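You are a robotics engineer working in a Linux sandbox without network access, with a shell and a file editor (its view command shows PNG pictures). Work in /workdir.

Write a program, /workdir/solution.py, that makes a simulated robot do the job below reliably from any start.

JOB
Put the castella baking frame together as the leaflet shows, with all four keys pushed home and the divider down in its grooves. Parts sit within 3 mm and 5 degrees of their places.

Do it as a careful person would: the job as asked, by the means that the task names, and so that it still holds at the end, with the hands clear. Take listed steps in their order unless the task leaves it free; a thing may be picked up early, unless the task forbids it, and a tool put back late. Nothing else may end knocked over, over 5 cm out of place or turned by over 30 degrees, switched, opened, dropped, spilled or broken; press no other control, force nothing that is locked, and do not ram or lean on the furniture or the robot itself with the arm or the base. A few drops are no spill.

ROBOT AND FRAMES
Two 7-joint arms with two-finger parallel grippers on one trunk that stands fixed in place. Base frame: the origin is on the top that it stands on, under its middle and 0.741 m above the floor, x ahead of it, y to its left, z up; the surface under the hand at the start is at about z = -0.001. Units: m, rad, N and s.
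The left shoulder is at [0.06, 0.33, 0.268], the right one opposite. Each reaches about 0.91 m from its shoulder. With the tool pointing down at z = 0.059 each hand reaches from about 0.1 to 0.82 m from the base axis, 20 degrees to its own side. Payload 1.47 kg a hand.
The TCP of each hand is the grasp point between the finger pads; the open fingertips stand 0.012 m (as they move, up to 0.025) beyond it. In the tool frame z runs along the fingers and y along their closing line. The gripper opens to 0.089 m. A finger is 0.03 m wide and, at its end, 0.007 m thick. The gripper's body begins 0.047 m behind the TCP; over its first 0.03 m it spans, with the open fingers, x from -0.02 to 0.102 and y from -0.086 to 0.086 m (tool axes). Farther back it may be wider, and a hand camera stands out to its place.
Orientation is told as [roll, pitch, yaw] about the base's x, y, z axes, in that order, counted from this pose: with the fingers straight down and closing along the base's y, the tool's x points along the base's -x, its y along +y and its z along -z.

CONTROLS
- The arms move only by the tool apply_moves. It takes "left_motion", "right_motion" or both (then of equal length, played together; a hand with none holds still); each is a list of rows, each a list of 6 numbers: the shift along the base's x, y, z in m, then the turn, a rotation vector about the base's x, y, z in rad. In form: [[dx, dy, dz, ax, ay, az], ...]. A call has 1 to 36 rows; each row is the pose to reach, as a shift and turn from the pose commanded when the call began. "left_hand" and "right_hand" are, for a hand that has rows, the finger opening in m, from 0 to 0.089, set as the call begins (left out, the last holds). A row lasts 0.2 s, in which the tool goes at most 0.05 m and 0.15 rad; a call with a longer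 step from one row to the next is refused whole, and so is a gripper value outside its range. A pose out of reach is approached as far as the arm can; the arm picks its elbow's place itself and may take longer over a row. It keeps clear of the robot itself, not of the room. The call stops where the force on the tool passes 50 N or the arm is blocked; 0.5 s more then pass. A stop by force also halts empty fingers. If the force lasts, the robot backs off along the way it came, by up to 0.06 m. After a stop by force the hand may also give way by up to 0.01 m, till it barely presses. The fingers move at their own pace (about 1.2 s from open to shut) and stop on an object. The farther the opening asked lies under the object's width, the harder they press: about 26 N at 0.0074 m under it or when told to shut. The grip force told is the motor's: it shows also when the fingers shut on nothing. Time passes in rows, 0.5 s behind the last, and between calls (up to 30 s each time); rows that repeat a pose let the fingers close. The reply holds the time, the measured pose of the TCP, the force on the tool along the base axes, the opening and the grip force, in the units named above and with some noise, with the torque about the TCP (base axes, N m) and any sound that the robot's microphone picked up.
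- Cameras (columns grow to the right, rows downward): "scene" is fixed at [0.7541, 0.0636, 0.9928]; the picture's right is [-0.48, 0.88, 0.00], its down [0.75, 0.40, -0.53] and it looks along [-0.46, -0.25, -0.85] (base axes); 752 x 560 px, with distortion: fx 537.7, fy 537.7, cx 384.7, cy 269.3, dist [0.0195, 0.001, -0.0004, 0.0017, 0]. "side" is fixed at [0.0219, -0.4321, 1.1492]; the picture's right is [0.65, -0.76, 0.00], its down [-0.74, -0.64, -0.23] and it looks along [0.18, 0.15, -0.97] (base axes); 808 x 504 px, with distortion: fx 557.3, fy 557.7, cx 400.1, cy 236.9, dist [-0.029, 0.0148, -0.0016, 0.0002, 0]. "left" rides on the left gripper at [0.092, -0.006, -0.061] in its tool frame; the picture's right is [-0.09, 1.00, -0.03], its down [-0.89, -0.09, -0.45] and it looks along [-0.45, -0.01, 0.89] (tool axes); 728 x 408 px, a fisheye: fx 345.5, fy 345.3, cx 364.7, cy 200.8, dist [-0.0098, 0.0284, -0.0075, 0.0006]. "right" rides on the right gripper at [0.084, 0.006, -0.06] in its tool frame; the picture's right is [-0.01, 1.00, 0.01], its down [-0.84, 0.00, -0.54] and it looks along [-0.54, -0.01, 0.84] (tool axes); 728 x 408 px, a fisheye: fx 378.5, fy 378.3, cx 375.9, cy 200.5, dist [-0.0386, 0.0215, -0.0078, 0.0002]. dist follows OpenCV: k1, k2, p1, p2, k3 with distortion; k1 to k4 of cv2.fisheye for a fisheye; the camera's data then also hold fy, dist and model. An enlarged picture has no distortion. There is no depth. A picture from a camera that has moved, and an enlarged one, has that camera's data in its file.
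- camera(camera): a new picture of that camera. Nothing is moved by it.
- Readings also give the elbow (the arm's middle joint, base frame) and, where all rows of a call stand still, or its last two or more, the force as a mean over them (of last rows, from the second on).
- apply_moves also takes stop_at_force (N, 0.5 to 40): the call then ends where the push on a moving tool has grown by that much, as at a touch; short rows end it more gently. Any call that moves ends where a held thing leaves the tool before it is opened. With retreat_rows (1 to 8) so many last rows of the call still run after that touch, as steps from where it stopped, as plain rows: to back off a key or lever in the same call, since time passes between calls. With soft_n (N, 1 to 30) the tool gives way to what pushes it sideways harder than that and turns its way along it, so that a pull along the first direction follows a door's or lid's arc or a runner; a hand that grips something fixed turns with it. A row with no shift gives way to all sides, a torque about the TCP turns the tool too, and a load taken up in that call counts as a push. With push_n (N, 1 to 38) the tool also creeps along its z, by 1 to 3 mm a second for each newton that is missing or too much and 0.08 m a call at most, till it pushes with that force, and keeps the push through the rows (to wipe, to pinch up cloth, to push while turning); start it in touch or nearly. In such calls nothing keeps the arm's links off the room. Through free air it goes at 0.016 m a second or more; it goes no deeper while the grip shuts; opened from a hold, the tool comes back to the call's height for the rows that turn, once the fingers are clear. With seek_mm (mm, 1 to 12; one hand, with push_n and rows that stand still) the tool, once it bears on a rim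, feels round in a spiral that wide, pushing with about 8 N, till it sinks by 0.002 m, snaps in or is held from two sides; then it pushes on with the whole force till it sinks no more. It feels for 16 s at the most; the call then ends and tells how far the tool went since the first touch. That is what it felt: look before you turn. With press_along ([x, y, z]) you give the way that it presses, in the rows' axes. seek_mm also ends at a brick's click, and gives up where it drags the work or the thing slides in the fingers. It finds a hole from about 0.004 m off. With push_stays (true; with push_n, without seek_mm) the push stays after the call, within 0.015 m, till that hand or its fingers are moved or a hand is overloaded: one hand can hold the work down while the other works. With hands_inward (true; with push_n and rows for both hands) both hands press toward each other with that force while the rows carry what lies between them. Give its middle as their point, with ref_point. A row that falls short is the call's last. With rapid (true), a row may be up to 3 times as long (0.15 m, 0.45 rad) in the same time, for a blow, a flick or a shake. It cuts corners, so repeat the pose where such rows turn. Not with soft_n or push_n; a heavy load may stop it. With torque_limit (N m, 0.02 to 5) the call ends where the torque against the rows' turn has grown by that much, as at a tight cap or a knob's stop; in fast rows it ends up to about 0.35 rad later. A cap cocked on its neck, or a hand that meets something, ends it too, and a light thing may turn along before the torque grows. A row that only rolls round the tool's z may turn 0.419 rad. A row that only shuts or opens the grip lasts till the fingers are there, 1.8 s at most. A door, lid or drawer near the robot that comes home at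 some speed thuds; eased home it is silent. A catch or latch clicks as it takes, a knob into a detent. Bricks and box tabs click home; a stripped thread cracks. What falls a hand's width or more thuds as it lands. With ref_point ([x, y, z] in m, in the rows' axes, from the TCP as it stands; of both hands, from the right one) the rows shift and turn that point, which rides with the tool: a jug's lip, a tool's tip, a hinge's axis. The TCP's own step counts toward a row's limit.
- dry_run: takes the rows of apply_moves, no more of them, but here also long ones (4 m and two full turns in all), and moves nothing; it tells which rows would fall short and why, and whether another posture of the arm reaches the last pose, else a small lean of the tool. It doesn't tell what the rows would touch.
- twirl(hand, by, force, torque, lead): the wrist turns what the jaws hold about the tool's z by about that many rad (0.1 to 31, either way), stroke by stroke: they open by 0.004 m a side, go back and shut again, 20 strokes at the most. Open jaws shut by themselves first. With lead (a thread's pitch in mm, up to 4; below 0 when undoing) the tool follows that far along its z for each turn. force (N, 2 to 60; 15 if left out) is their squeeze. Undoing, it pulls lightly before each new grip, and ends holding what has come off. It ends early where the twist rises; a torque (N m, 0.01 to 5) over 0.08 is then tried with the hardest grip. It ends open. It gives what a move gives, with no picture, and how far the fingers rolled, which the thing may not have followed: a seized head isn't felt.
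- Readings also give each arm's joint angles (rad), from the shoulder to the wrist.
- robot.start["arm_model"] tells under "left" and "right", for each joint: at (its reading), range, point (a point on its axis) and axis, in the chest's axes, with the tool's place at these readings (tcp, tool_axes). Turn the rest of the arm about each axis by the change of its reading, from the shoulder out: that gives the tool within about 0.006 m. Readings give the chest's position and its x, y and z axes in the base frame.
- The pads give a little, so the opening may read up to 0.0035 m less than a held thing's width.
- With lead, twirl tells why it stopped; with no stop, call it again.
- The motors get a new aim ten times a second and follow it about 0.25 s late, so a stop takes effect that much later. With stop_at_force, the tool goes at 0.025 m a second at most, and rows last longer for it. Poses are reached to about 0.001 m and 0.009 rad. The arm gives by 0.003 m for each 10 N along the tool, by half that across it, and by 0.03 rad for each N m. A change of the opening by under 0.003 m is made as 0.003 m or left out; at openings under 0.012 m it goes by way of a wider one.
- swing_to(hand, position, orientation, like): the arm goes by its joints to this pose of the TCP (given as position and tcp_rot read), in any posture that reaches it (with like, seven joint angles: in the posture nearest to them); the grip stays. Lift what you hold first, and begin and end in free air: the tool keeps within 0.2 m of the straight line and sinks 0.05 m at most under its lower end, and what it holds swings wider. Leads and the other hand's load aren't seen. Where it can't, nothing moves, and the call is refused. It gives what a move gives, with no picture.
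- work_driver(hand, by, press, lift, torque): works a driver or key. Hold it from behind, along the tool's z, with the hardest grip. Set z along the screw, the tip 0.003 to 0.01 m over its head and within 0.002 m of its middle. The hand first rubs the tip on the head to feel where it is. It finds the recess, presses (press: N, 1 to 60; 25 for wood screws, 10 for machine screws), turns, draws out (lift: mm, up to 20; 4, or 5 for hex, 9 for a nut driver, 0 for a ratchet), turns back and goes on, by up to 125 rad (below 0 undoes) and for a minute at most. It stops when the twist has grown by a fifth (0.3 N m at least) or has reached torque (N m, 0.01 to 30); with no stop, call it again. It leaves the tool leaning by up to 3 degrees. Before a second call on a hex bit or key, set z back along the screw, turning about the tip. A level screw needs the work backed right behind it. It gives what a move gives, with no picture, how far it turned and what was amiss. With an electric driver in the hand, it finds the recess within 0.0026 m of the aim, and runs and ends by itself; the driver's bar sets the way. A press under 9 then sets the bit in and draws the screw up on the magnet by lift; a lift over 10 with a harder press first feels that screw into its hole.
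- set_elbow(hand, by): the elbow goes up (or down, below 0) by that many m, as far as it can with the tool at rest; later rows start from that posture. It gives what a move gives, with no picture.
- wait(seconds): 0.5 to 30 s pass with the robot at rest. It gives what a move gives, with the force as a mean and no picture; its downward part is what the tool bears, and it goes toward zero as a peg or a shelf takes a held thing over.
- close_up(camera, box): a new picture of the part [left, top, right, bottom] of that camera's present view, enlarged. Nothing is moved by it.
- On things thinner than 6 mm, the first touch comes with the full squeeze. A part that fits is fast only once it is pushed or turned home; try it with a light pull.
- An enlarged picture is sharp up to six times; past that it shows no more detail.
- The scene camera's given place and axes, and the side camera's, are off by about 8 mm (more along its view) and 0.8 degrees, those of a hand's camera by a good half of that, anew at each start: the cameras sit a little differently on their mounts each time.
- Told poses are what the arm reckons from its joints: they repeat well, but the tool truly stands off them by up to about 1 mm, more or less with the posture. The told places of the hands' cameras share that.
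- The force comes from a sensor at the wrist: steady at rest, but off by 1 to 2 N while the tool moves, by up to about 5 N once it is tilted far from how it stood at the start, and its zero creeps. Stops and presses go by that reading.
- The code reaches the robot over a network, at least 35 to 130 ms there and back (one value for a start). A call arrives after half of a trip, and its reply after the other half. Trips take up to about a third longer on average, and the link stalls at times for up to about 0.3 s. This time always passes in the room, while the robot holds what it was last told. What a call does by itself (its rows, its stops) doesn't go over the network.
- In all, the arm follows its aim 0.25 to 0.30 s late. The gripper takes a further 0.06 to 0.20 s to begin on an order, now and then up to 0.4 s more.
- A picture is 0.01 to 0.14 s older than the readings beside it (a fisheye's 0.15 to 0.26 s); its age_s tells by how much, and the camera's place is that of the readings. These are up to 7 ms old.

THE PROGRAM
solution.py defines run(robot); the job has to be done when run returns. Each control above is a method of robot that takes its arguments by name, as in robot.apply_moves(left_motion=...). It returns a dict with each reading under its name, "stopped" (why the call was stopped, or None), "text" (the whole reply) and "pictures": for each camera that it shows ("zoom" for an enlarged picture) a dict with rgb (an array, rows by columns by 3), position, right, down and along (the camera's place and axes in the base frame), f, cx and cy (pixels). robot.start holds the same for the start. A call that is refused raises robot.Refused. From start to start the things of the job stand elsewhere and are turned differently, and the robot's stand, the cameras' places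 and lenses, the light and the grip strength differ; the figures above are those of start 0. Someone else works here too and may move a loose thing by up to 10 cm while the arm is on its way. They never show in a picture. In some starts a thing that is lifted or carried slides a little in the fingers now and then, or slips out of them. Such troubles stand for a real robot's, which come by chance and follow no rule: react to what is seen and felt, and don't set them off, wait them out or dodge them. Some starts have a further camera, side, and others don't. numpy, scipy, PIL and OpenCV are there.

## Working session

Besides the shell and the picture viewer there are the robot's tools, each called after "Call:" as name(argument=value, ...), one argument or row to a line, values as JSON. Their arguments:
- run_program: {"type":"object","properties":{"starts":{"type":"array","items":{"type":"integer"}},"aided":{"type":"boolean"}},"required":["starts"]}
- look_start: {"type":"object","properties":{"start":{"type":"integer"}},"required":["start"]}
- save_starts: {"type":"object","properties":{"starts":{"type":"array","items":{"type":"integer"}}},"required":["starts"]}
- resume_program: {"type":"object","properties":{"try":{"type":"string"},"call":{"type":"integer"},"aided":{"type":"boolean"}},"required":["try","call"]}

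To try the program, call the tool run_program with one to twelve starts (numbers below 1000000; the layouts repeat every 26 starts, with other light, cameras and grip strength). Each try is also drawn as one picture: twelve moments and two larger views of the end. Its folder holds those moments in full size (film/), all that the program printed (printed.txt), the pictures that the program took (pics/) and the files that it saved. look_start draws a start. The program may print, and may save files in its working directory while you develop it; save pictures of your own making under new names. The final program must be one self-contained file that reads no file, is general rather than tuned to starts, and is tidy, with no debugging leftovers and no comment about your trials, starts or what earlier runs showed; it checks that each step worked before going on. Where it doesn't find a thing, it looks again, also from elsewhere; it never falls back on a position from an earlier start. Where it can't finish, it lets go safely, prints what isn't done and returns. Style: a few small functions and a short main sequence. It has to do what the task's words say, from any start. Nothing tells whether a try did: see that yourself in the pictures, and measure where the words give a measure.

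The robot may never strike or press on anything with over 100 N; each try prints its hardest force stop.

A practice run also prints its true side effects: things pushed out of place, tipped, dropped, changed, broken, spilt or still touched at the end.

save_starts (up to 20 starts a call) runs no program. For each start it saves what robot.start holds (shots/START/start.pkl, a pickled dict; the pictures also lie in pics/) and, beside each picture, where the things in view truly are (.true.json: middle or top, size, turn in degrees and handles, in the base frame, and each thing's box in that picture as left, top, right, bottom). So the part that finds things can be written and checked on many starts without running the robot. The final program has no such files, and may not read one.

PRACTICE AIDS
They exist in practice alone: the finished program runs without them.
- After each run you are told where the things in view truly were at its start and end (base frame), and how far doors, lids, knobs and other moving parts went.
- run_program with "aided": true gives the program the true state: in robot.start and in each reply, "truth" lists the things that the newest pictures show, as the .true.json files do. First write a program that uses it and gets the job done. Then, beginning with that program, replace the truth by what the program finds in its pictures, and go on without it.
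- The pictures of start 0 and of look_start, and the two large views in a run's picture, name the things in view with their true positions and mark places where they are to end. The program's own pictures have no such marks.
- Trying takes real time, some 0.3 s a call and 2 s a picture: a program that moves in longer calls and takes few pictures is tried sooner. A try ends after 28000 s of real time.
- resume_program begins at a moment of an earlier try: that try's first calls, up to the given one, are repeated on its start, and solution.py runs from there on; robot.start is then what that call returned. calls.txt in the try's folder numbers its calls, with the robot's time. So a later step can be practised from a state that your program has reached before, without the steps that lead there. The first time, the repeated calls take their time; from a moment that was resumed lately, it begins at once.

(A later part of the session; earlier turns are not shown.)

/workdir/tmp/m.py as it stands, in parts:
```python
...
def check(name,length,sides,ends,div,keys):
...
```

Call:
run_program(
  starts=[9140,9141,9142,9143,9144,9145,9146,9147,9148,9149,9150,9151],
)

```text
start 9140: the program ran to its end; ended at 619 s after 328 calls; force stops 0; side effects: none; picture: runs/059_start9140/film.png
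truly, at the start (base frame, m): long frame side middle [0.352, -0.207, 0.04], turned 169.0 degrees; short frame end middle [0.354, -0.313, 0.04], turned 89.0 degrees; long frame side middle [0.462, 0.185, 0.04], turned 2.0 degrees; loaf divider middle [0.33, -0.366, 0.04], turned -90.0 degrees; frame key middle [0.412, -0.478, 0.054], turned 93.0 degrees; frame key middle [0.353, -0.481, 0.054], turned 93.0 degrees; short frame end middle [0.355, -0.101, 0.04], turned -80.0 degrees; frame key middle [0.295, -0.484, 0.054], turned 93.0 degrees; frame key middle [0.237, -0.486, 0.054], turned 93.0 degrees; leaflet middle [0.613, -0.162, 0.127], turned -97.0 degrees; key holder middle [0.328, -0.482, 0.03], turned 93.0 degrees; green prep board middle [0.336, -0.128, 0.0], turned -97.0 degrees
truly, at the end (base frame, m): long frame side middle [0.375, -0.055, 0.04], turned -7.0 degrees; short frame end middle [0.287, 0.019, 0.04], turned 173.0 degrees; long frame side middle [0.39, 0.069, 0.04], turned 173.0 degrees; loaf divider middle [0.383, 0.008, 0.04], turned 173.0 degrees; frame key middle [0.488, 0.077, 0.056], turned -7.0 degrees; frame key middle [0.296, 0.101, 0.056], turned -7.0 degrees; short frame end middle [0.477, -0.005, 0.04], turned 173.0 degrees; frame key middle [0.277, -0.062, 0.056], turned 173.0 degrees; frame key middle [0.467, -0.086, 0.056], turned 173.0 degrees; key holder middle [0.327, -0.482, 0.03], turned 93.0 degrees
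The frame is together.

start 9141: the program ran to its end; ended at 618 s after 346 calls; force stops 0; side effects: none; picture: runs/059_start9141/film.png
truly, at the start (base frame, m): long frame side middle [0.426, 0.031, 0.041], turned -84.0 degrees; short frame end middle [0.377, -0.011, 0.041], turned 13.0 degrees; long frame side middle [0.885, 0.082, 0.041], turned 29.0 degrees; loaf divider middle [0.295, -0.01, 0.041], turned -170.0 degrees; frame key middle [0.195, 0.058, 0.056], turned -168.0 degrees; frame key middle [0.208, -0.005, 0.056], turned -168.0 degrees; short frame end middle [0.702, 0.034, 0.041], turned 0.0 degrees; frame key middle [0.221, -0.069, 0.056], turned -168.0 degrees; frame key middle [0.233, -0.132, 0.056], turned -168.0 degrees; leaflet middle [0.598, -0.223, 0.124], turned -170.0 degrees; key holder middle [0.213, -0.033, 0.029], turned -168.0 degrees; green prep board middle [0.552, 0.052, -0.003], turned -170.0 degrees
truly, at the end (base frame, m): long frame side middle [0.424, 0.032, 0.041], turned -84.0 degrees; short frame end middle [0.482, 0.145, 0.041], turned -85.0 degrees; long frame side middle [0.562, 0.045, 0.041], turned 96.0 degrees; loaf divider middle [0.492, 0.038, 0.041], turned -84.0 degrees; frame key middle [0.413, -0.077, 0.058], turned 95.0 degrees; frame key middle [0.391, 0.136, 0.058], turned 96.0 degrees; short frame end middle [0.504, -0.068, 0.041], turned 95.0 degrees; frame key middle [0.595, -0.06, 0.058], turned -84.0 degrees; frame key middle [0.573, 0.154, 0.058], turned -85.0 degrees; open biscuit bag middle [0.463, -0.638, 0.112], turned -89.0 degrees; leaflet middle [0.598, -0.223, 0.124], turned -170.0 degrees; bag sealer power button middle [0.64, -0.622, 0.131], slid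 to -0.0 (shut 0.0, open 0.004)
truly, parts that move: bag sealer power button slides from 0 (shut) to 4 (open) mm: -0 at the start, -0 to -0 on the way, -0 at the end
The frame is together.

start 9142: the program ran to its end; ended at 1072 s after 540 calls; force stops 0; side effects: none; picture: runs/059_start9142/film.png
truly, at the start (base frame, m): long frame side middle [0.52, -0.058, 0.036], turned 64.0 degrees; short frame end middle [0.324, -0.081, 0.036], turned -149.0 degrees; long frame side middle [0.857, -0.136, 0.036], turned 73.0 degrees; loaf divider middle [0.258, -0.063, 0.036], turned -162.0 degrees; frame key middle [0.176, -0.196, 0.049], turned -4.0 degrees; frame key middle [0.173, -0.114, 0.05], turned -5.0 degrees; short frame end middle [0.707, -0.107, 0.036], turned -151.0 degrees; frame key middle [0.167, -0.071, 0.049], turned 11.0 degrees; frame key middle [0.184, -0.02, 0.05], turned 4.0 degrees; leaflet middle [0.539, -0.351, 0.125], turned 179.0 degrees; key holder middle [0.19, -0.107, 0.026], turned 4.0 degrees; green prep board middle [0.516, -0.07, -0.002], turned 179.0 degrees
truly, at the end (base frame, m): long frame side middle [0.419, -0.025, 0.036], turned -91.0 degrees; short frame end middle [0.481, 0.067, 0.036], turned -92.0 degrees; long frame side middle [0.539, -0.028, 0.036], turned 89.0 degrees; loaf divider middle [0.48, -0.027, 0.036], turned 88.0 degrees; frame key middle [0.556, -0.121, 0.052], turned -91.0 degrees; frame key middle [0.398, -0.116, 0.052], turned 89.0 degrees; short frame end middle [0.477, -0.118, 0.036], turned 88.0 degrees; frame key middle [0.402, 0.069, 0.052], turned 88.0 degrees; frame key middle [0.56, 0.064, 0.052], turned -91.0 degrees; leaflet middle [0.539, -0.351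, 0.125], turned 179.0 degrees; open biscuit bag middle [0.223, -0.716, 0.114], turned 65.0 degrees; bag sealer power button middle [0.474, -0.749, 0.132], slid to -0.0 (shut 0.0, open 0.004)
truly, parts that move: bag sealer power button slides from 0 (shut) to 4 (open) mm: -0 at the start, -0 to -0 on the way, -0 at the end
Setback: a key is not where it was.
Setback: a key is not where it was.
Setback: a key slipped out of the left hand.
The frame is together.

start 9143: the program ran to its end; ended at 620 s after 343 calls; force stops 0; side effects: none; picture: runs/059_start9143/film.png
truly, at the start (base frame, m): long frame side middle [0.508, 0.02, 0.046], turned -10.0 degrees; short frame end middle [0.334, -0.037, 0.046], turned 7.0 degrees; long frame side middle [0.799, 0.024, 0.046], turned -42.0 degrees; loaf divider middle [0.246, -0.028, 0.046], turned -149.0 degrees; frame key middle [0.118, 0.007, 0.061], turned -160.0 degrees; frame key middle [0.14, -0.053, 0.061], turned -160.0 degrees; short frame end middle [0.676, -0.031, 0.046], turned 107.0 degrees; frame key middle [0.162, -0.114, 0.061], turned -160.0 degrees; frame key middle [0.185, -0.174, 0.061], turned -160.0 degrees; leaflet middle [0.561, -0.239, 0.13], turned -168.0 degrees; green prep board middle [0.502, 0.034, 0.003], turned -168.0 degrees; key holder middle [0.15, -0.08, 0.034], turned -160.0 degrees
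truly, at the end (base frame, m): long frame side middle [0.404, -0.003, 0.046], turned -78.0 degrees; short frame end middle [0.448, 0.116, 0.046], turned 103.0 degrees; long frame side middle [0.538, 0.028, 0.046], turned 102.0 degrees; loaf divider middle [0.471, 0.012, 0.046], turned 103.0 degrees; frame key middle [0.36, 0.096, 0.064], turned 102.0 degrees; frame key middle [0.582, -0.072, 0.064], turned -78.0 degrees; short frame end middle [0.494, -0.092, 0.046], turned 103.0 degrees; frame key middle [0.405, -0.112, 0.064], turned 103.0 degrees; frame key middle [0.536, 0.136, 0.064], turned -78.0 degrees; open biscuit bag middle [0.362, -0.651, 0.118], turned -84.0 degrees; open biscuit bag middle [0.369, -0.78, 0.118], turned -67.0 degrees; leaflet middle [0.561, -0.239, 0.13], turned -168.0 degrees
truly, parts that move: bag sealer power button slides from 0 (shut) to 4 (open) mm: -0 at the start, -0 to -0 on the way, -0 at the end
The frame is together.

start 9144: the program ran to its end; ended at 1116 s after 574 calls; force stops 0; side effects: none; picture: runs/059_start9144/film.png
truly, at the start (base frame, m): long frame side middle [0.479, -0.076, 0.043], turned 65.0 degrees; short frame end middle [0.397, -0.079, 0.043], turned 161.0 degrees; long frame side middle [0.397, 0.394, 0.043], turned 97.0 degrees; loaf divider middle [0.392, -0.255, 0.043], turned 77.0 degrees; frame key middle [0.502, -0.331, 0.057], turned 103.0 degrees; frame key middle [0.444, -0.345, 0.057], turned 103.0 degrees; short frame end middle [0.412, 0.201, 0.043], turned 86.0 degrees; frame key middle [0.386, -0.358, 0.057], turned 103.0 degrees; frame key middle [0.327, -0.371, 0.057], turned 103.0 degrees; key holder middle [0.418, -0.351, 0.032], turned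 103.0 degrees; green prep board middle [0.378, 0.016, 0.002], turned -88.0 degrees; leaflet middle [0.657, 0.024, 0.129], turned -88.0 degrees
truly, at the end (base frame, m): long frame side middle [0.298, -0.001, 0.043], turned -88.0 degrees; short frame end middle [0.358, 0.1, 0.043], turned -88.0 degrees; long frame side middle [0.426, 0.004, 0.043], turned 92.0 degrees; loaf divider middle [0.363, 0.001, 0.043], turned 92.0 degrees; frame key middle [0.442, 0.104, 0.059], turned -88.0 degrees; frame key middle [0.274, 0.096, 0.059], turned 93.0 degrees; short frame end middle [0.366, -0.097, 0.043], turned 92.0 degrees; frame key middle [0.45, -0.093, 0.059], turned -88.0 degrees; frame key middle [0.282, -0.1, 0.059], turned 92.0 degrees
Setback: a long side slipped out of the left hand.
Setback: the fingers did not close on the long side.
Setback: a long side slipped out of the left hand.
Setback: a long side is not where it was.
Setback: a divider slipped out of the left hand.
The frame is together.

start 9145: the program ran to its end; ended at 575 s after 316 calls; force stops 0; side effects: none; picture: runs/059_start9145/film.png
truly, at the start (base frame, m): long frame side middle [0.448, 0.044, 0.042], turned 78.0 degrees; short frame end middle [0.4, -0.166, 0.042], turned 46.0 degrees; long frame side middle [0.414, 0.391, 0.042], turned 180.0 degrees; loaf divider middle [0.339, -0.214, 0.042], turned 82.0 degrees; frame key middle [0.431, -0.33, 0.056], turned 73.0 degrees; frame key middle [0.375, -0.313, 0.056], turned 73.0 degrees; short frame end middle [0.432, 0.247, 0.042], turned -26.0 degrees; frame key middle [0.318, -0.295, 0.056], turned 73.0 degrees; frame key middle [0.262, -0.278, 0.056], turned 73.0 degrees; green prep board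 middle [0.366, 0.059, 0.002], turned -98.0 degrees; key holder middle [0.35, -0.305, 0.031], turned 73.0 degrees; leaflet middle [0.643, 0.022, 0.129], turned -98.0 degrees
truly, at the end (base frame, m): long frame side middle [0.448, 0.045, 0.042], turned 78.0 degrees; short frame end middle [0.408, 0.153, 0.042], turned 78.0 degrees; long frame side middle [0.326, 0.071, 0.042], turned -102.0 degrees; loaf divider middle [0.387, 0.058, 0.042], turned -102.0 degrees; frame key middle [0.447, -0.055, 0.058], turned -102.0 degrees; frame key middle [0.488, 0.135, 0.058], turned -102.0 degrees; short frame end middle [0.366, -0.037, 0.042], turned 78.0 degrees; frame key middle [0.327, 0.17, 0.058], turned 78.0 degrees; frame key middle [0.286, -0.019, 0.058], turned 78.0 degrees
The frame is together.

start 9146: the program ran to its end; ended at 620 s after 333 calls; force stops 0; side effects: none; picture: runs/059_start9146/film.png
truly, at the start (base frame, m): long frame side middle [0.402, -0.033, 0.042], turned 64.0 degrees; short frame end middle [0.359, -0.216, 0.042], turned 78.0 degrees; long frame side middle [0.364, 0.337, 0.042], turned 69.0 degrees; loaf divider middle [0.381, -0.258, 0.042], turned 74.0 degrees; frame key middle [0.475, -0.356, 0.056], turned 76.0 degrees; frame key middle [0.44, -0.328, 0.056], turned 82.0 degrees; short frame end middle [0.372, 0.197, 0.042], turned -85.0 degrees; frame key middle [0.367, -0.33, 0.056], turned 76.0 degrees; frame key middle [0.313, -0.317, 0.056], turned 76.0 degrees; green prep board middle [0.334, -0.006, 0.004], turned -88.0 degrees; key holder middle [0.397, -0.337, 0.032], turned 76.0 degrees; leaflet middle [0.614, 0.006, 0.131], turned -88.0 degrees
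truly, at the end (base frame, m): long frame side middle [0.401, -0.033, 0.042], turned 65.0 degrees; short frame end middle [0.387, 0.076, 0.042], turned 64.0 degrees; long frame side middle [0.294, 0.019, 0.042], turned -115.0 degrees; loaf divider middle [0.348, -0.008, 0.042], turned -116.0 degrees; frame key middle [0.379, -0.124, 0.058], turned -115.0 degrees; frame key middle [0.237, -0.056, 0.058], turned 64.0 degrees; short frame end middle [0.308, -0.09, 0.042], turned -116.0 degrees; frame key middle [0.316, 0.11, 0.058], turned 65.0 degrees; frame key middle [0.457, 0.042, 0.058], turned -115.0 degrees; key holder middle [0.397, -0.337, 0.032], turned 76.0 degrees
The frame is together.

start 9147: the program ran to its end; ended at 621 s after 335 calls; force stops 0; side effects: none; picture: runs/059_start9147/film.png
truly, at the start (base frame, m): long frame side middle [0.425, -0.036, 0.042], turned -53.0 degrees; short frame end middle [0.299, -0.104, 0.042], turned -30.0 degrees; long frame side middle [0.847, -0.072, 0.042], turned -6.0 degrees; loaf divider middle [0.237, -0.056, 0.042], turned 9.0 degrees; frame key middle [0.138, -0.153, 0.057], turned -11.0 degrees; frame key middle [0.151, -0.09, 0.057], turned -16.0 degrees; short frame end middle [0.647, 0.012, 0.042], turned 176.0 degrees; frame key middle [0.163, -0.027, 0.057], turned -11.0 degrees; frame key middle [0.175, 0.035, 0.057], turned -11.0 degrees; leaflet middle [0.542, -0.28, 0.125], turned -173.0 degrees; green prep board middle [0.508, -0.003, -0.001], turned -173.0 degrees; key holder middle [0.156, -0.062, 0.03], turned -11.0 degrees
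truly, at the end (base frame, m): long frame side middle [0.46, 0.083, 0.042], turned -172.0 degrees; short frame end middle [0.573, 0.03, 0.042], turned -172.0 degrees; long frame side middle [0.478, -0.052, 0.042], turned 8.0 degrees; loaf divider middle [0.469, 0.015, 0.042], turned 8.0 degrees; frame key middle [0.586, -0.059, 0.059], turned -173.0 degrees; frame key middle [0.352, 0.091, 0.059], turned 8.0 degrees; short frame end middle [0.364, 0.001, 0.042], turned -172.0 degrees; frame key middle [0.561, 0.119, 0.059], turned 8.0 degrees; frame key middle [0.376, -0.088, 0.059], turned -173.0 degrees; leaflet middle [0.542, -0.28, 0.125], turned -173.0 degrees; open biscuit bag middle [0.284, -0.665, 0.113], turned -98.0 degrees; bag sealer power button middle [0.565, -0.681, 0.133], slid to -0.0 (shut 0.0, open 0.004)
truly, parts that move: bag sealer power button slides from 0 (shut) to 4 (open) mm: -0 at the start, -0 to -0 on the way, -0 at the end
Setback: a long side slipped out of the left hand.
The frame is together.

start 9148: the program ran to its end; ended at 578 s after 332 calls; force stops 0; side effects: none; picture: runs/059_start9148/film.png
truly, at the start (base frame, m): long frame side middle [0.399, -0.036, 0.045], turned -150.0 degrees; short frame end middle [0.436, -0.196, 0.045], turned -76.0 degrees; long frame side middle [0.413, 0.32, 0.045], turned -43.0 degrees; loaf divider middle [0.374, -0.262, 0.045], turned 78.0 degrees; frame key middle [0.46, -0.351, 0.06], turned 86.0 degrees; frame key middle [0.401, -0.329, 0.06], turned 90.0 degrees; short frame end middle [0.415, 0.183, 0.045], turned -87.0 degrees; frame key middle [0.34, -0.343, 0.06], turned 86.0 degrees; frame key middle [0.262, -0.319, 0.06], turned 98.0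 degrees; key holder middle [0.374, -0.345, 0.034], turned 86.0 degrees; green prep board middle [0.352, -0.008, 0.005], turned -91.0 degrees; leaflet middle [0.632, -0.011, 0.132], turned -91.0 degrees
truly, at the end (base frame, m): long frame side middle [0.38, -0.073, 0.045], turned -1.0 degrees; short frame end middle [0.48, -0.009, 0.045], turned -1.0 degrees; long frame side middle [0.381, 0.056, 0.045], turned 179.0 degrees; loaf divider middle [0.381, -0.009, 0.045], turned 179.0 degrees; frame key middle [0.28, -0.092, 0.062], turned 179.0 degrees; frame key middle [0.481, 0.076, 0.062], turned -1.0 degrees; short frame end middle [0.281, -0.007, 0.045], turned -1.0 degrees; frame key middle [0.479, -0.094, 0.062], turned 179.0 degrees; frame key middle [0.282, 0.077, 0.062], turned 0.0 degrees; key holder middle [0.374, -0.345, 0.034], turned 86.0 degrees
The frame is together.

start 9149: the program ran to its end; ended at 585 s after 333 calls; force stops 0; side effects: none; picture: runs/059_start9149/film.png
truly, at the start (base frame, m): long frame side middle [0.395, -0.069, 0.043], turned -134.0 degrees; short frame end middle [0.416, -0.287, 0.043], turned -81.0 degrees; long frame side middle [0.369, 0.333, 0.043], turned 141.0 degrees; loaf divider middle [0.445, -0.322, 0.043], turned -80.0 degrees; frame key middle [0.555, -0.372, 0.058], turned 102.0 degrees; frame key middle [0.492, -0.388, 0.058], turned 104.0 degrees; short frame end middle [0.395, 0.178, 0.043], turned 47.0 degrees; frame key middle [0.429, -0.404, 0.058], turned 104.0 degrees; frame key middle [0.366, -0.419, 0.058], turned 104.0 degrees; key holder middle [0.464, -0.395, 0.031], turned 104.0 degrees; green prep board middle [0.376, -0.055, -0.001], turned -80.0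 degrees; leaflet middle [0.651, -0.004, 0.126], turned -80.0 degrees
truly, at the end (base frame, m): long frame side middle [0.396, -0.076, 0.043], turned 12.0 degrees; short frame end middle [0.486, 0.013, 0.043], turned 12.0 degrees; long frame side middle [0.366, 0.059, 0.043], turned -168.0 degrees; loaf divider middle [0.381, -0.008, 0.043], turned -168.0 degrees; frame key middle [0.295, -0.12, 0.06], turned -169.0 degrees; frame key middle [0.467, 0.102, 0.06], turned 13.0 degrees; short frame end middle [0.276, -0.03, 0.043], turned 12.0 degrees; frame key middle [0.505, -0.076, 0.06], turned -168.0 degrees; frame key middle [0.257, 0.059, 0.06], turned 12.0 degrees
The frame is together.

start 9150: the program ran to its end; ended at 564 s after 315 calls; force stops 0; side effects: none; picture: runs/059_start9150/film.png
truly, at the start (base frame, m): long frame side middle [0.523, -0.09, 0.046], turned 151.0 degrees; short frame end middle [0.378, -0.185, 0.046], turned 79.0 degrees; long frame side middle [0.817, -0.22, 0.046], turned 95.0 degrees; loaf divider middle [0.214, -0.039, 0.046], turned -4.0 degrees; frame key middle [0.158, -0.114, 0.061], turned 4.0 degrees; frame key middle [0.153, -0.052, 0.061], turned 4.0 degrees; short frame end middle [0.679, -0.171, 0.046], turned -30.0 degrees; frame key middle [0.149, 0.01, 0.061], turned 4.0 degrees; frame key middle [0.145, 0.072, 0.061], turned 4.0 degrees; leaflet middle [0.415, -0.376, 0.131], turned 165.0 degrees; green prep board middle [0.505, -0.108, 0.004], turned 165.0 degrees; key holder middle [0.151, -0.025, 0.035], turned 4.0 degrees
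truly, at the end (base frame, m): long frame side middle [0.486, 0.037, 0.046], turned 165.0 degrees; short frame end middle [0.568, -0.053, 0.046], turned -15.0 degrees; long frame side middle [0.452, -0.09, 0.046], turned -15.0 degrees; loaf divider middle [0.47, -0.026, 0.046], turned -15.0 degrees; frame key middle [0.546, -0.137, 0.063], turned 165.0 degrees; frame key middle [0.347, -0.084, 0.063], turned 165.0 degrees; short frame end middle [0.37, 0.0, 0.046], turned 165.0 degrees; frame key middle [0.591, 0.031, 0.063], turned -15.0 degrees; frame key middle [0.393, 0.084, 0.063], turned -15.0 degrees; leaflet middle [0.415, -0.376, 0.131], turned 165.0 degrees; bag sealer power button middle [0.288, -0.756, 0.139], slid to -0.0 (shut 0.0, open 0.004); open biscuit bag middle [0.032, -0.645, 0.119], turned -105.0 degrees
truly, parts that move: bag sealer power button slides from 0 (shut) to 4 (open) mm: -0 at the start, -0 to -0 on the way, -0 at the end
The frame is together.

start 9151: the program ran to its end; ended at 656 s after 363 calls; force stops 0; side effects: none; picture: runs/059_start9151/film.png
truly, at the start (base frame, m): long frame side middle [0.424, 0.102, 0.044], turned 106.0 degrees; short frame end middle [0.382, -0.117, 0.044], turned -64.0 degrees; long frame side middle [0.423, 0.457, 0.044], turned -134.0 degrees; loaf divider middle [0.39, -0.192, 0.044], turned 87.0 degrees; frame key middle [0.335, -0.28, 0.058], turned -77.0 degrees; frame key middle [0.394, -0.266, 0.058], turned -77.0 degrees; short frame end middle [0.44, 0.27, 0.044], turned 24.0 degrees; frame key middle [0.453, -0.252, 0.058], turned -77.0 degrees; frame key middle [0.512, -0.238, 0.058], turned -77.0 degrees; green prep board middle [0.375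, 0.091, 0.003], turned -90.0 degrees; leaflet middle [0.655, 0.09, 0.13], turned -90.0 degrees; key holder middle [0.42, -0.26, 0.032], turned -77.0 degrees
truly, at the end (base frame, m): long frame side middle [0.39, -0.03, 0.044], turned 0.0 degrees; short frame end middle [0.491, 0.035, 0.044], turned 180.0 degrees; long frame side middle [0.391, 0.1, 0.044], turned 180.0 degrees; loaf divider middle [0.39, 0.036, 0.044], turned 0.0 degrees; frame key middle [0.29, 0.122, 0.06], turned 0.0 degrees; frame key middle [0.491, -0.051, 0.06], turned 180.0 degrees; short frame end middle [0.29, 0.036, 0.044], turned 0.0 degrees; frame key middle [0.491, 0.12, 0.06], turned 0.0 degrees; frame key middle [0.29, -0.05, 0.06], turned 180.0 degrees
Setback: a long side slipped out of the left hand.
The frame is together.
```

```bash
cd /workdir && cmp solution.py tmp/final_e.py; cat > tmp/m59.py <<'E'
from m import check
check(9140,257,[(375,-55,40,-7),(390,69,40,173)],[(287,19,40,173),(477,-5,40,173)],(383,8,40,173),[(488,77,56,-7),(296,101,56,-7),(277,-62,56,173),(467,-86,56,173)])
check(9141,285,[(424,32,41,-84),(562,45,41,96)],[(482,145,41,-85),(504,-68,41,95)],(492,38,41,-84),[(413,-77,58,95),(391,136,58,96),(595,-60,58,-84),(573,154,58,-85)])
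check(9142,247,[(419,-25,36,-91),(539,-28,36,89)],[(481,67,36,-92),(477,-118,36,88)],(480,-27,36,88),[(556,-121,52,-91),(398,-116,52,89),(402,69,52,88),(560,64,52,-91)])
check(9143,283,[(404,-3,46,-78),(538,28,46,102)],[(448,116,46,103),(494,-92,46,103)],(471,12,46,103),[(360,96,64,102),(582,-72,64,-78),(405,-112,64,103),(536,136,64,-78)])
check(9144,262,[(298,-1,43,-88),(426,4,43,92)],[(358,100,43,-88),(366,-97,43,92)],(363,1,43,92),[(442,104,59,-88),(274,96,59,93),(450,-93,59,-88),(282,-100,59,92)])
check(9145,259,[(448,45,42,78),(326,71,42,-102)],[(408,153,42,78),(366,-37,42,78)],(387,58,42,-102),[(447,-55,58,-102),(488,135,58,-102),(327,170,58,78),(286,-19,58,78)])
check(9146,245,[(401,-33,42,65),(294,19,42,-115)],[(387,76,42,64),(308,-90,42,-116)],(348,-8,42,-116),[(379,-124,58,-115),(237,-56,58,64),(316,110,58,65),(457,42,58,-115)])
check(9147,281,[(460,83,42,-172),(478,-52,42,8)],[(573,30,42,-172),(364,1,42,-172)],(469,15,42,8),[(586,-59,59,-173),(352,91,59,8),(561,119,59,8),(376,-88,59,-173)])
check(9148,265,[(380,-73,45,-1),(381,56,45,179)],[(480,-9,45,-1),(281,-7,45,-1)],(381,-9,45,179),[(280,-92,62,179),(481,76,62,-1),(479,-94,62,179),(282,77,62,0)])
check(9149,285,[(396,-76,43,12),(366,59,43,-168)],[(486,13,43,12),(276,-30,43,12)],(381,-8,43,-168),[(295,-120,60,-169),(467,102,60,13),(505,-76,60,-168),(257,59,60,12)])
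check(9150,273,[(486,37,46,165),(452,-90,46,-15)],[(568,-53,46,-15),(370,0,46,165)],(470,-26,46,-15),[(546,-137,63,165),(347,-84,63,165),(591,31,63,-15),(393,84,63,-15)])
check(9151,268,[(390,-30,44,0),(391,100,44,180)],[(491,35,44,180),(290,36,44,0)],(390,36,44,0),[(290,122,60,0),(491,-51,60,180),(491,120,60,0),(290,-50,60,180)])
E
PYTHONPATH=$PYTHONPATH:tmp python tmp/m59.py
```

```text
9140 about the middle 1.4 mm, from either side 1.8 mm, turn 0.2 deg corners 4 keys/sides facing [[1], [-1]]
9141 about the middle 1.7 mm, from either side 2.4 mm, turn 0.9 deg corners 4 keys/sides facing [[1], [-1]]
9142 about the middle 2.0 mm, from either side 2.3 mm, turn 0.8 deg corners 4 keys/sides facing [[1], [-1]]
9143 about the middle 1.9 mm, from either side 2.6 mm, turn 0.6 deg corners 4 keys/sides facing [[1], [-1]]
9144 about the middle 1.2 mm, from either side 1.8 mm, turn 0.7 deg corners 4 keys/sides facing [[1], [-1]]
9145 about the middle 0.9 mm, from either side 1.1 mm, turn 0.3 deg corners 4 keys/sides facing [[1], [-1]]
9146 about the middle 1.6 mm, from either side 2.0 mm, turn 0.6 deg corners 4 keys/sides facing [[1], [-1]]
9147 about the middle 1.6 mm, from either side 1.8 mm, turn 0.8 deg corners 4 keys/sides facing [[1], [-1]]
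9148 about the middle 1.6 mm, from either side 1.9 mm, turn 0.5 deg corners 4 keys/sides facing [[1], [-1]]
9149 about the middle 1.6 mm, from either side 2.3 mm, turn 1.4 deg corners 4 keys/sides facing [[1], [-1]]
9150 about the middle 1.1 mm, from either side 1.3 mm, turn 0.0 deg corners 4 keys/sides facing [[1], [-1]]
9151 about the middle 1.5 mm, from either side 1.6 mm, turn 0.4 deg corners 4 keys/sides facing [[1], [-1]]
```

View /workdir/runs/059_start9144/film.png

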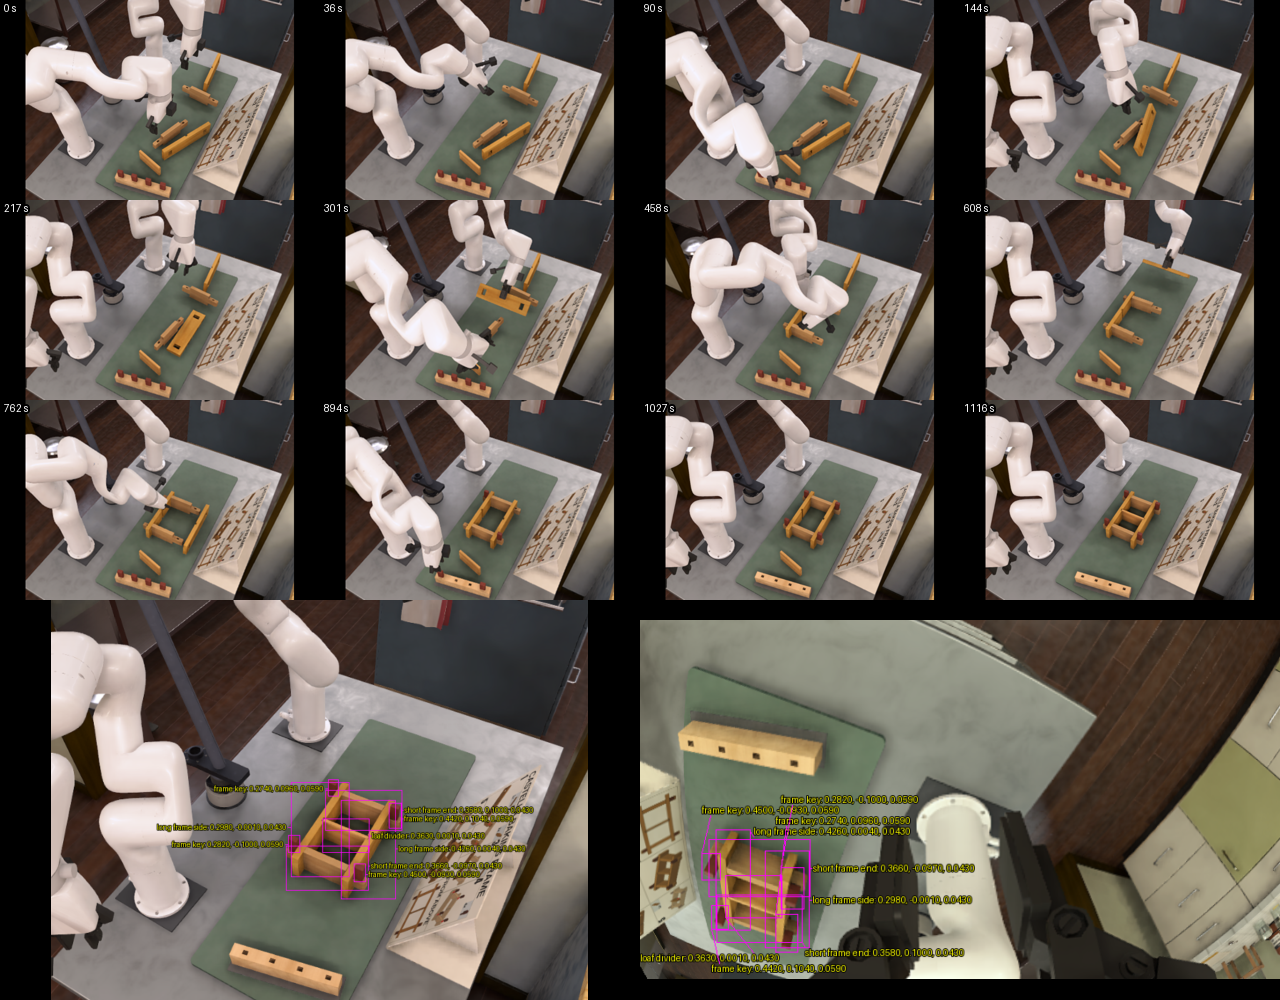

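Call:
run_program(
  starts=[9154,9155,9156,9157,9158,9159,9160,9161,9162,9163],
)

```text
start 9154: the program ran to its end; ended at 923 s after 481 calls; force stops 0; side effects: none; picture: runs/060_start9154/film.png
truly, at the start (base frame, m): long frame side middle [0.543, 0.03, 0.035], turned 55.0 degrees; short frame end middle [0.307, -0.012, 0.035], turned 7.0 degrees; long frame side middle [0.837, 0.026, 0.035], turned 98.0 degrees; loaf divider middle [0.261, -0.027, 0.035], turned 21.0 degrees; frame key middle [0.162, -0.148, 0.049], turned 8.0 degrees; frame key middle [0.172, -0.099, 0.049], turned 9.0 degrees; short frame end middle [0.718, 0.058, 0.035], turned -49.0 degrees; frame key middle [0.163, -0.043, 0.049], turned 9.0 degrees; frame key middle [0.174, 0.016, 0.048], turned -1.0 degrees; leaflet middle [0.568, -0.243, 0.123], turned -168.0 degrees; green prep board middle [0.508, 0.03, -0.004], turned -168.0 degrees; key holder middle [0.168, -0.074, 0.025], turned 9.0 degrees
truly, at the end (base frame, m): long frame side middle [0.391, 0.011, 0.035], turned -78.0 degrees; short frame end middle [0.471, -0.068, 0.035], turned -78.0 degrees; long frame side middle [0.51, 0.036, 0.035], turned 102.0 degrees; loaf divider middle [0.451, 0.024, 0.035], turned -78.0 degrees; frame key middle [0.549, -0.051, 0.051], turned -78.0 degrees; frame key middle [0.509, 0.132, 0.051], turned -79.0 degrees; short frame end middle [0.43, 0.116, 0.035], turned -78.0 degrees; frame key middle [0.352, 0.099, 0.051], turned 103.0 degrees; frame key middle [0.392, -0.085, 0.051], turned 102.0 degrees; open biscuit bag middle [0.427, -0.643, 0.112], turned -67.0 degrees; open biscuit bag middle [0.393, -0.78, 0.112], turned -75.0 degrees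; leaflet middle [0.568, -0.243, 0.123], turned -168.0 degrees
truly, parts that move: bag sealer power button slides from 0 (shut) to 4 (open) mm: -0 at the start, -0 to -0 on the way, -0 at the end
Setback: a long side slipped out of the left hand.
Setback: a short end slipped out of the left hand.
Setback: a short end slipped out of the left hand.
The frame is together.

start 9155: the program ran to its end; ended at 745 s after 396 calls; force stops 0; side effects: none; picture: runs/060_start9155/film.png
truly, at the start (base frame, m): long frame side middle [0.354, 0.206, 0.04], turned -2.0 degrees; short frame end middle [0.473, 0.001, 0.04], turned 10.0 degrees; long frame side middle [0.288, 0.578, 0.04], turned -133.0 degrees; loaf divider middle [0.362, -0.101, 0.04], turned -62.0 degrees; frame key middle [0.489, -0.167, 0.054], turned 93.0 degrees; frame key middle [0.43, -0.17, 0.054], turned 93.0 degrees; short frame end middle [0.31, 0.389, 0.04], turned 108.0 degrees; frame key middle [0.371, -0.173, 0.054], turned 93.0 degrees; frame key middle [0.313, -0.176, 0.054], turned 93.0 degrees; key holder middle [0.404, -0.171, 0.029], turned 93.0 degrees; leaflet middle [0.602, 0.201, 0.127], turned -84.0 degrees; green prep board middle [0.324, 0.17, 0.0], turned -84.0 degrees
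truly, at the end (base frame, m): long frame side middle [0.348, 0.154, 0.04], turned -174.0 degrees; short frame end middle [0.451, 0.103, 0.04], turned -174.0 degrees; long frame side middle [0.362, 0.029, 0.04], turned 7.0 degrees; loaf divider middle [0.356, 0.091, 0.04], turned -174.0 degrees; frame key middle [0.461, 0.02, 0.056], turned -172.0 degrees; frame key middle [0.442, 0.185, 0.056], turned 6.0 degrees; short frame end middle [0.258, 0.081, 0.04], turned 6.0 degrees; frame key middle [0.268, -0.002, 0.056], turned -173.0 degrees; frame key middle [0.249, 0.163, 0.056], turned 6.0 degrees
Setback: a long side slipped out of the left hand.
Setback: a long side slipped out of the left hand.
The frame is together.

start 9156: the program ran to its end; ended at 559 s after 320 calls; force stops 0; side effects: none; picture: runs/060_start9156/film.png
truly, at the start (base frame, m): long frame side middle [0.55, -0.033, 0.04], turned -4.0 degrees; short frame end middle [0.322, -0.02, 0.04], turned 11.0 degrees; long frame side middle [0.785, 0.027, 0.04], turned 101.0 degrees; loaf divider middle [0.268, -0.033, 0.04], turned -153.0 degrees; frame key middle [0.236, -0.131, 0.054], turned 23.0 degrees; frame key middle [0.213, -0.075, 0.054], turned 23.0 degrees; short frame end middle [0.618, 0.042, 0.04], turned 64.0 degrees; frame key middle [0.189, -0.02, 0.054], turned 23.0 degrees; frame key middle [0.166, 0.036, 0.054], turned 23.0 degrees; leaflet middle [0.579, -0.248, 0.126], turned -169.0 degrees; key holder middle [0.202, -0.051, 0.029], turned 23.0 degrees; green prep board middle [0.527, 0.027, -0.001], turned -169.0 degrees
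truly, at the end (base frame, m): long frame side middle [0.37, -0.031, 0.04], turned -79.0 degrees; short frame end middle [0.452, -0.116, 0.04], turned 102.0 degrees; long frame side middle [0.497, -0.005, 0.04], turned 101.0 degrees; loaf divider middle [0.434, -0.018, 0.04], turned -78.0 degrees; frame key middle [0.498, 0.097, 0.056], turned -79.0 degrees; frame key middle [0.369, -0.133, 0.056], turned 100.0 degrees; short frame end middle [0.415, 0.08, 0.04], turned 102.0 degrees; frame key middle [0.332, 0.064, 0.056], turned 99.0 degrees; frame key middle [0.536, -0.099, 0.056], turned -79.0 degrees; open biscuit bag middle [0.354, -0.688, 0.113], turned -73.0 degrees; open biscuit bag middle [0.42, -0.773, 0.113], turned 101.0 degrees; bag sealer power button middle [0.63, -0.646, 0.133], slid to -0.0 (shut 0.0, open 0.004); leaflet middle [0.579, -0.248, 0.126], turned -169.0 degrees
truly, parts that move: bag sealer power button slides from 0 (shut) to 4 (open) mm: -0 at the start, -0 to -0 on the way, -0 at the end
The frame is together.

start 9157: the program ran to its end; ended at 593 s after 318 calls; force stops 0; side effects: none; picture: runs/060_start9157/film.png
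truly, at the start (base frame, m): long frame side middle [0.417, -0.005, 0.034], turned -84.0 degrees; short frame end middle [0.297, -0.026, 0.034], turned 15.0 degrees; long frame side middle [0.841, 0.066, 0.034], turned 100.0 degrees; loaf divider middle [0.236, -0.048, 0.034], turned 177.0 degrees; frame key middle [0.192, -0.153, 0.048], turned 17.0 degrees; frame key middle [0.178, -0.098, 0.048], turned 14.0 degrees; short frame end middle [0.618, 0.01, 0.034], turned 104.0 degrees; frame key middle [0.164, -0.043, 0.048], turned 14.0 degrees; frame key middle [0.15, 0.011, 0.048], turned 14.0 degrees; leaflet middle [0.572, -0.23, 0.123], turned -167.0 degrees; green prep board middle [0.487, 0.042, -0.004], turned -166.0 degrees; key holder middle [0.172, -0.074, 0.024], turned 14.0 degrees
truly, at the end (base frame, m): long frame side middle [0.363, 0.028, 0.034], turned -76.0 degrees; short frame end middle [0.444, -0.048, 0.034], turned 104.0 degrees; long frame side middle [0.48, 0.057, 0.034], turned 104.0 degrees; loaf divider middle [0.422, 0.042, 0.034], turned -76.0 degrees; frame key middle [0.476, 0.152, 0.05], turned -76.0 degrees; frame key middle [0.367, -0.067, 0.05], turned 104.0 degrees; short frame end middle [0.399, 0.133, 0.034], turned -76.0 degrees; frame key middle [0.521, -0.029, 0.05], turned -77.0 degrees; frame key middle [0.321, 0.114, 0.05], turned 104.0 degrees; open biscuit bag middle [0.361, -0.682, 0.167], turned -75.0 degrees; leaflet middle [0.572, -0.23, 0.123], turned -167.0 degrees
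truly, parts that move: bag sealer power button slides from 0 (shut) to 4 (open) mm: -0 at the start, -0 to -0 on the way, -0 at the end
The frame is together.

start 9158: the program ran to its end; ended at 593 s after 322 calls; force stops 0; side effects: none; picture: runs/060_start9158/film.png
truly, at the start (base frame, m): long frame side middle [0.474, 0.322, 0.04], turned -174.0 degrees; short frame end middle [0.55, 0.232, 0.04], turned 135.0 degrees; long frame side middle [0.144, 0.157, 0.04], turned -125.0 degrees; loaf divider middle [0.706, 0.264, 0.04], turned 15.0 degrees; frame key middle [0.752, 0.39, 0.055], turned -171.0 degrees; frame key middle [0.762, 0.33, 0.055], turned -171.0 degrees; short frame end middle [0.326, 0.129, 0.04], turned 125.0 degrees; frame key middle [0.772, 0.269, 0.055], turned -171.0 degrees; frame key middle [0.781, 0.209, 0.055], turned -176.0 degrees; leaflet middle [0.385, 0.448, 0.125], turned 15.0 degrees; green prep board middle [0.458, 0.177, -0.001], turned 15.0 degrees; bag sealer power button middle [0.307, 0.841, 0.133], slid to -0.0 (shut 0.0, open 0.004)
truly, at the end (base frame, m): long frame side middle [0.484, 0.073, 0.04], turned 15.0 degrees; short frame end middle [0.564, 0.161, 0.04], turned -165.0 degrees; long frame side middle [0.45, 0.199, 0.04], turned -165.0 degrees; loaf divider middle [0.468, 0.135, 0.04], turned 15.0 degrees; frame key middle [0.586, 0.079, 0.057], turned -165.0 degrees; frame key middle [0.542, 0.244, 0.057], turned 15.0 degrees; short frame end middle [0.369, 0.11, 0.04], turned 15.0 degrees; frame key middle [0.347, 0.193, 0.057], turned 14.0 degrees; frame key middle [0.391, 0.027, 0.057], turned -165.0 degrees; leaflet middle [0.385, 0.448, 0.125], turned 15.0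 degrees; key holder middle [0.766, 0.303, 0.029], turned -171.0 degrees
truly, parts that move: bag sealer power button slides from 0 (shut) to 4 (open) mm: -0 at the start, -0 to -0 on the way, -0 at the end
The frame is together.

start 9159: the program ran to its end; ended at 652 s after 354 calls; force stops 0; side effects: none; picture: runs/060_start9159/film.png
truly, at the start (base frame, m): long frame side middle [0.491, -0.199, 0.036], turned 3.0 degrees; short frame end middle [0.276, -0.152, 0.036], turned -16.0 degrees; long frame side middle [0.83, -0.316, 0.036], turned 111.0 degrees; loaf divider middle [0.238, -0.137, 0.036], turned 152.0 degrees; frame key middle [0.09, -0.207, 0.05], turned -20.0 degrees; frame key middle [0.109, -0.154, 0.05], turned -20.0 degrees; short frame end middle [0.493, -0.282, 0.036], turned -67.0 degrees; frame key middle [0.128, -0.1, 0.05], turned -20.0 degrees; frame key middle [0.147, -0.047, 0.05], turned -20.0 degrees; leaflet middle [0.383, -0.445, 0.124], turned 165.0 degrees; green prep board middle [0.486, -0.177, -0.003], turned 167.0 degrees
truly, at the end (base frame, m): long frame side middle [0.379, -0.113, 0.036], turned -102.0 degrees; short frame end middle [0.419, -0.217, 0.036], turned -102.0 degrees; long frame side middle [0.498, -0.139, 0.036], turned 78.0 degrees; loaf divider middle [0.44, -0.126, 0.036], turned -102.0 degrees; frame key middle [0.497, -0.235, 0.052], turned -103.0 degrees; frame key middle [0.538, -0.052, 0.052], turned -102.0 degrees; short frame end middle [0.459, -0.034, 0.036], turned 78.0 degrees; frame key middle [0.341, -0.2, 0.052], turned 78.0 degrees; frame key middle [0.381, -0.018, 0.052], turned 78.0 degrees; leaflet middle [0.383, -0.445, 0.124], turned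 165.0 degrees; bag sealer power button middle [0.289, -0.832, 0.131], slid to -0.0 (shut 0.0, open 0.004); open biscuit bag middle [0.059, -0.735, 0.111], turned -122.0 degrees; bag sealer arm middle [0.282, -0.968, 0.25], turned to -0.0 degrees (shut 0.0, open 24.0)
truly, parts that move: bag sealer power button slides from 0 (shut) to 4 (open) mm: -0 at the start, -0 to -0 on the way, -0 at the end; bag sealer arm turns from 0 (shut) to 24 (open) degrees: -0 at the start, -0 to -0 on the way, -0 at the end
Setback: a key is not where it was.
The frame is together.

start 9160: the program ran to its end; ended at 673 s after 368 calls; force stops 0; side effects: none; picture: runs/060_start9160/film.png
truly, at the start (base frame, m): long frame side middle [0.505, -0.176, 0.041], turned 171.0 degrees; short frame end middle [0.361, -0.087, 0.041], turned -21.0 degrees; long frame side middle [0.883, -0.167, 0.041], turned -167.0 degrees; loaf divider middle [0.291, -0.074, 0.041], turned 173.0 degrees; frame key middle [0.187, -0.155, 0.056], turned -24.0 degrees; frame key middle [0.201, -0.1, 0.056], turned -13.0 degrees; short frame end middle [0.598, -0.097, 0.041], turned 85.0 degrees; frame key middle [0.194, -0.04, 0.056], turned -14.0 degrees; frame key middle [0.209, 0.022, 0.056], turned -10.0 degrees; leaflet middle [0.519, -0.361, 0.124], turned 173.0 degrees; key holder middle [0.185, -0.074, 0.029], turned -14.0 degrees; green prep board middle [0.555, -0.083, -0.002], turned 173.0 degrees
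truly, at the end (base frame, m): long frame side middle [0.431, -0.042, 0.041], turned -97.0 degrees; short frame end middle [0.511, 0.054, 0.041], turned -97.0 degrees; long frame side middle [0.566, -0.058, 0.041], turned 83.0 degrees; loaf divider middle [0.499, -0.051, 0.041], turned 83.0 degrees; frame key middle [0.574, -0.165, 0.058], turned -97.0 degrees; frame key middle [0.422, 0.064, 0.058], turned 83.0 degrees; short frame end middle [0.485, -0.155, 0.041], turned -97.0 degrees; frame key middle [0.6, 0.043, 0.058], turned -97.0 degrees; frame key middle [0.397, -0.144, 0.058], turned 83.0 degrees; leaflet middle [0.519, -0.361, 0.124], turned 173.0 degrees; open biscuit bag middle [0.191, -0.69, 0.113], turned -128.0 degrees; bag sealer power button middle [0.443, -0.754, 0.132], slid to -0.0 (shut 0.0, open 0.004)
truly, parts that move: bag sealer power button slides from 0 (shut) to 4 (open) mm: -0 at the start, -0 to -0 on the way, -0 at the end
Setback: a key is not where it was.
The frame is together.

start 9161: the program ran to its end; ended at 762 s after 413 calls; force stops 0; side effects: none; picture: runs/060_start9161/film.png
truly, at the start (base frame, m): long frame side middle [0.478, 0.069, 0.045], turned 50.0 degrees; short frame end middle [0.35, -0.002, 0.045], turned -6.0 degrees; long frame side middle [0.886, 0.057, 0.045], turned 21.0 degrees; loaf divider middle [0.276, -0.027, 0.045], turned 14.0 degrees; frame key middle [0.193, -0.123, 0.06], turned 40.0 degrees; frame key middle [0.188, -0.078, 0.06], turned 33.0 degrees; short frame end middle [0.694, 0.106, 0.045], turned 3.0 degrees; frame key middle [0.156, -0.028, 0.06], turned 33.0 degrees; frame key middle [0.124, 0.021, 0.06], turned 33.0 degrees; leaflet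 middle [0.582, -0.197, 0.132], turned -166.0 degrees; green prep board middle [0.51, 0.074, 0.005], turned -166.0 degrees; key holder middle [0.174, -0.056, 0.035], turned 33.0 degrees
truly, at the end (base frame, m): long frame side middle [0.421, 0.019, 0.045], turned -75.0 degrees; short frame end middle [0.457, 0.13, 0.045], turned 105.0 degrees; long frame side middle [0.544, 0.052, 0.045], turned 105.0 degrees; loaf divider middle [0.483, 0.035, 0.045], turned 105.0 degrees; frame key middle [0.538, 0.151, 0.062], turned -75.0 degrees; frame key middle [0.427, -0.08, 0.062], turned 104.0 degrees; short frame end middle [0.507, -0.059, 0.045], turned 105.0 degrees; frame key middle [0.377, 0.108, 0.062], turned 104.0 degrees; frame key middle [0.588, -0.038, 0.062], turned -75.0 degrees; open biscuit bag middle [0.446, -0.615, 0.12], turned -60.0 degrees; leaflet middle [0.582, -0.197, 0.132], turned -166.0 degrees; bag sealer power button middle [0.653, -0.592, 0.139], slid to -0.0 (shut 0.0, open 0.004); open biscuit bag middle [0.45, -0.729, 0.12], turned -76.0 degrees
truly, parts that move: bag sealer power button slides from 0 (shut) to 4 (open) mm: -0 at the start, -0 to -0 on the way, -0 at the end
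Setback: a short end slipped out of the left hand.
Setback: a long side slipped out of the left hand.
Setback: the key has been moved.
Setback: a key is not where it was.
The frame is together.

start 9162: the program ran to its end; ended at 597 s after 316 calls; force stops 0; side effects: none; picture: runs/060_start9162/film.png
truly, at the start (base frame, m): long frame side middle [0.492, -0.209, 0.041], turned -179.0 degrees; short frame end middle [0.383, -0.124, 0.041], turned 107.0 degrees; long frame side middle [0.838, -0.155, 0.041], turned -177.0 degrees; loaf divider middle [0.236, -0.07, 0.041], turned -176.0 degrees; frame key middle [0.174, -0.17, 0.056], turned 5.0 degrees; frame key middle [0.168, -0.108, 0.056], turned 5.0 degrees; short frame end middle [0.623, -0.086, 0.041], turned -100.0 degrees; frame key middle [0.163, -0.047, 0.056], turned 5.0 degrees; frame key middle [0.158, 0.014, 0.056], turned 5.0 degrees; leaflet middle [0.484, -0.35, 0.126], turned 178.0 degrees; green prep board middle [0.509, -0.07, -0.001], turned 178.0 degrees; key holder middle [0.166, -0.081, 0.029], turned 5.0 degrees
truly, at the end (base frame, m): long frame side middle [0.473, 0.069, 0.041], turned 177.0 degrees; short frame end middle [0.368, 0.008, 0.041], turned -2.0 degrees; long frame side middle [0.468, -0.063, 0.041], turned -2.0 degrees; loaf divider middle [0.471, 0.003, 0.041], turned -2.0 degrees; frame key middle [0.568, -0.087, 0.058], turned 178.0 degrees; frame key middle [0.372, 0.094, 0.058], turned -2.0 degrees; short frame end middle [0.571, -0.001, 0.041], turned -2.0 degrees; frame key middle [0.365, -0.079, 0.058], turned 178.0 degrees; frame key middle [0.574, 0.085, 0.058], turned -2.0 degrees; leaflet middle [0.484, -0.35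, 0.126], turned 178.0 degrees; open biscuit bag middle [0.248, -0.724, 0.114], turned -98.0 degrees; bag sealer power button middle [0.46, -0.749, 0.133], slid to -0.0 (shut 0.0, open 0.004)
truly, parts that move: bag sealer power button slides from 0 (shut) to 4 (open) mm: -0 at the start, -0 to -0 on the way, -0 at the end
The frame is together.

start 9163: the program ran to its end; ended at 746 s after 398 calls; force stops 0; side effects: none; picture: runs/060_start9163/film.png
truly, at the start (base frame, m): long frame side middle [0.62, -0.166, 0.042], turned -114.0 degrees; short frame end middle [0.32, -0.124, 0.042], turned 3.0 degrees; long frame side middle [0.852, -0.242, 0.042], turned 97.0 degrees; loaf divider middle [0.272, -0.139, 0.042], turned -8.0 degrees; frame key middle [0.17, -0.199, 0.057], turned -10.0 degrees; frame key middle [0.164, -0.14, 0.057], turned -12.0 degrees; short frame end middle [0.573, -0.184, 0.042], turned -23.0 degrees; frame key middle [0.177, -0.08, 0.057], turned -12.0 degrees; frame key middle [0.19, -0.019, 0.057], turned -12.0 degrees; leaflet middle [0.48, -0.421, 0.127], turned 170.0 degrees; green prep board middle [0.531, -0.146, 0.0], turned 170.0 degrees
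truly, at the end (base frame, m): long frame side middle [0.415, -0.082, 0.042], turned -100.0 degrees; short frame end middle [0.462, -0.194, 0.042], turned -100.0 degrees; long frame side middle [0.545, -0.106, 0.042], turned 80.0 degrees; loaf divider middle [0.481, -0.093, 0.042], turned -100.0 degrees; frame key middle [0.547, -0.21, 0.059], turned -101.0 degrees; frame key middle [0.584, -0.009, 0.059], turned -100.0 degrees; short frame end middle [0.498, 0.006, 0.042], turned -100.0 degrees; frame key middle [0.377, -0.178, 0.059], turned 80.0 degrees; frame key middle [0.413, 0.022, 0.059], turned 79.0 degrees; leaflet middle [0.48, -0.421, 0.127], turned 170.0 degrees; open biscuit bag middle [0.154, -0.748, 0.116], turned 93.0 degrees; bag sealer power button middle [0.383, -0.81, 0.134], slid to -0.0 (shut 0.0, open 0.004)
truly, parts that move: bag sealer power button slides from 0 (shut) to 4 (open) mm: -0 at the start, -0 to -0 on the way, -0 at the end
Setback: a short end slipped out of the right hand.
The frame is together.
```

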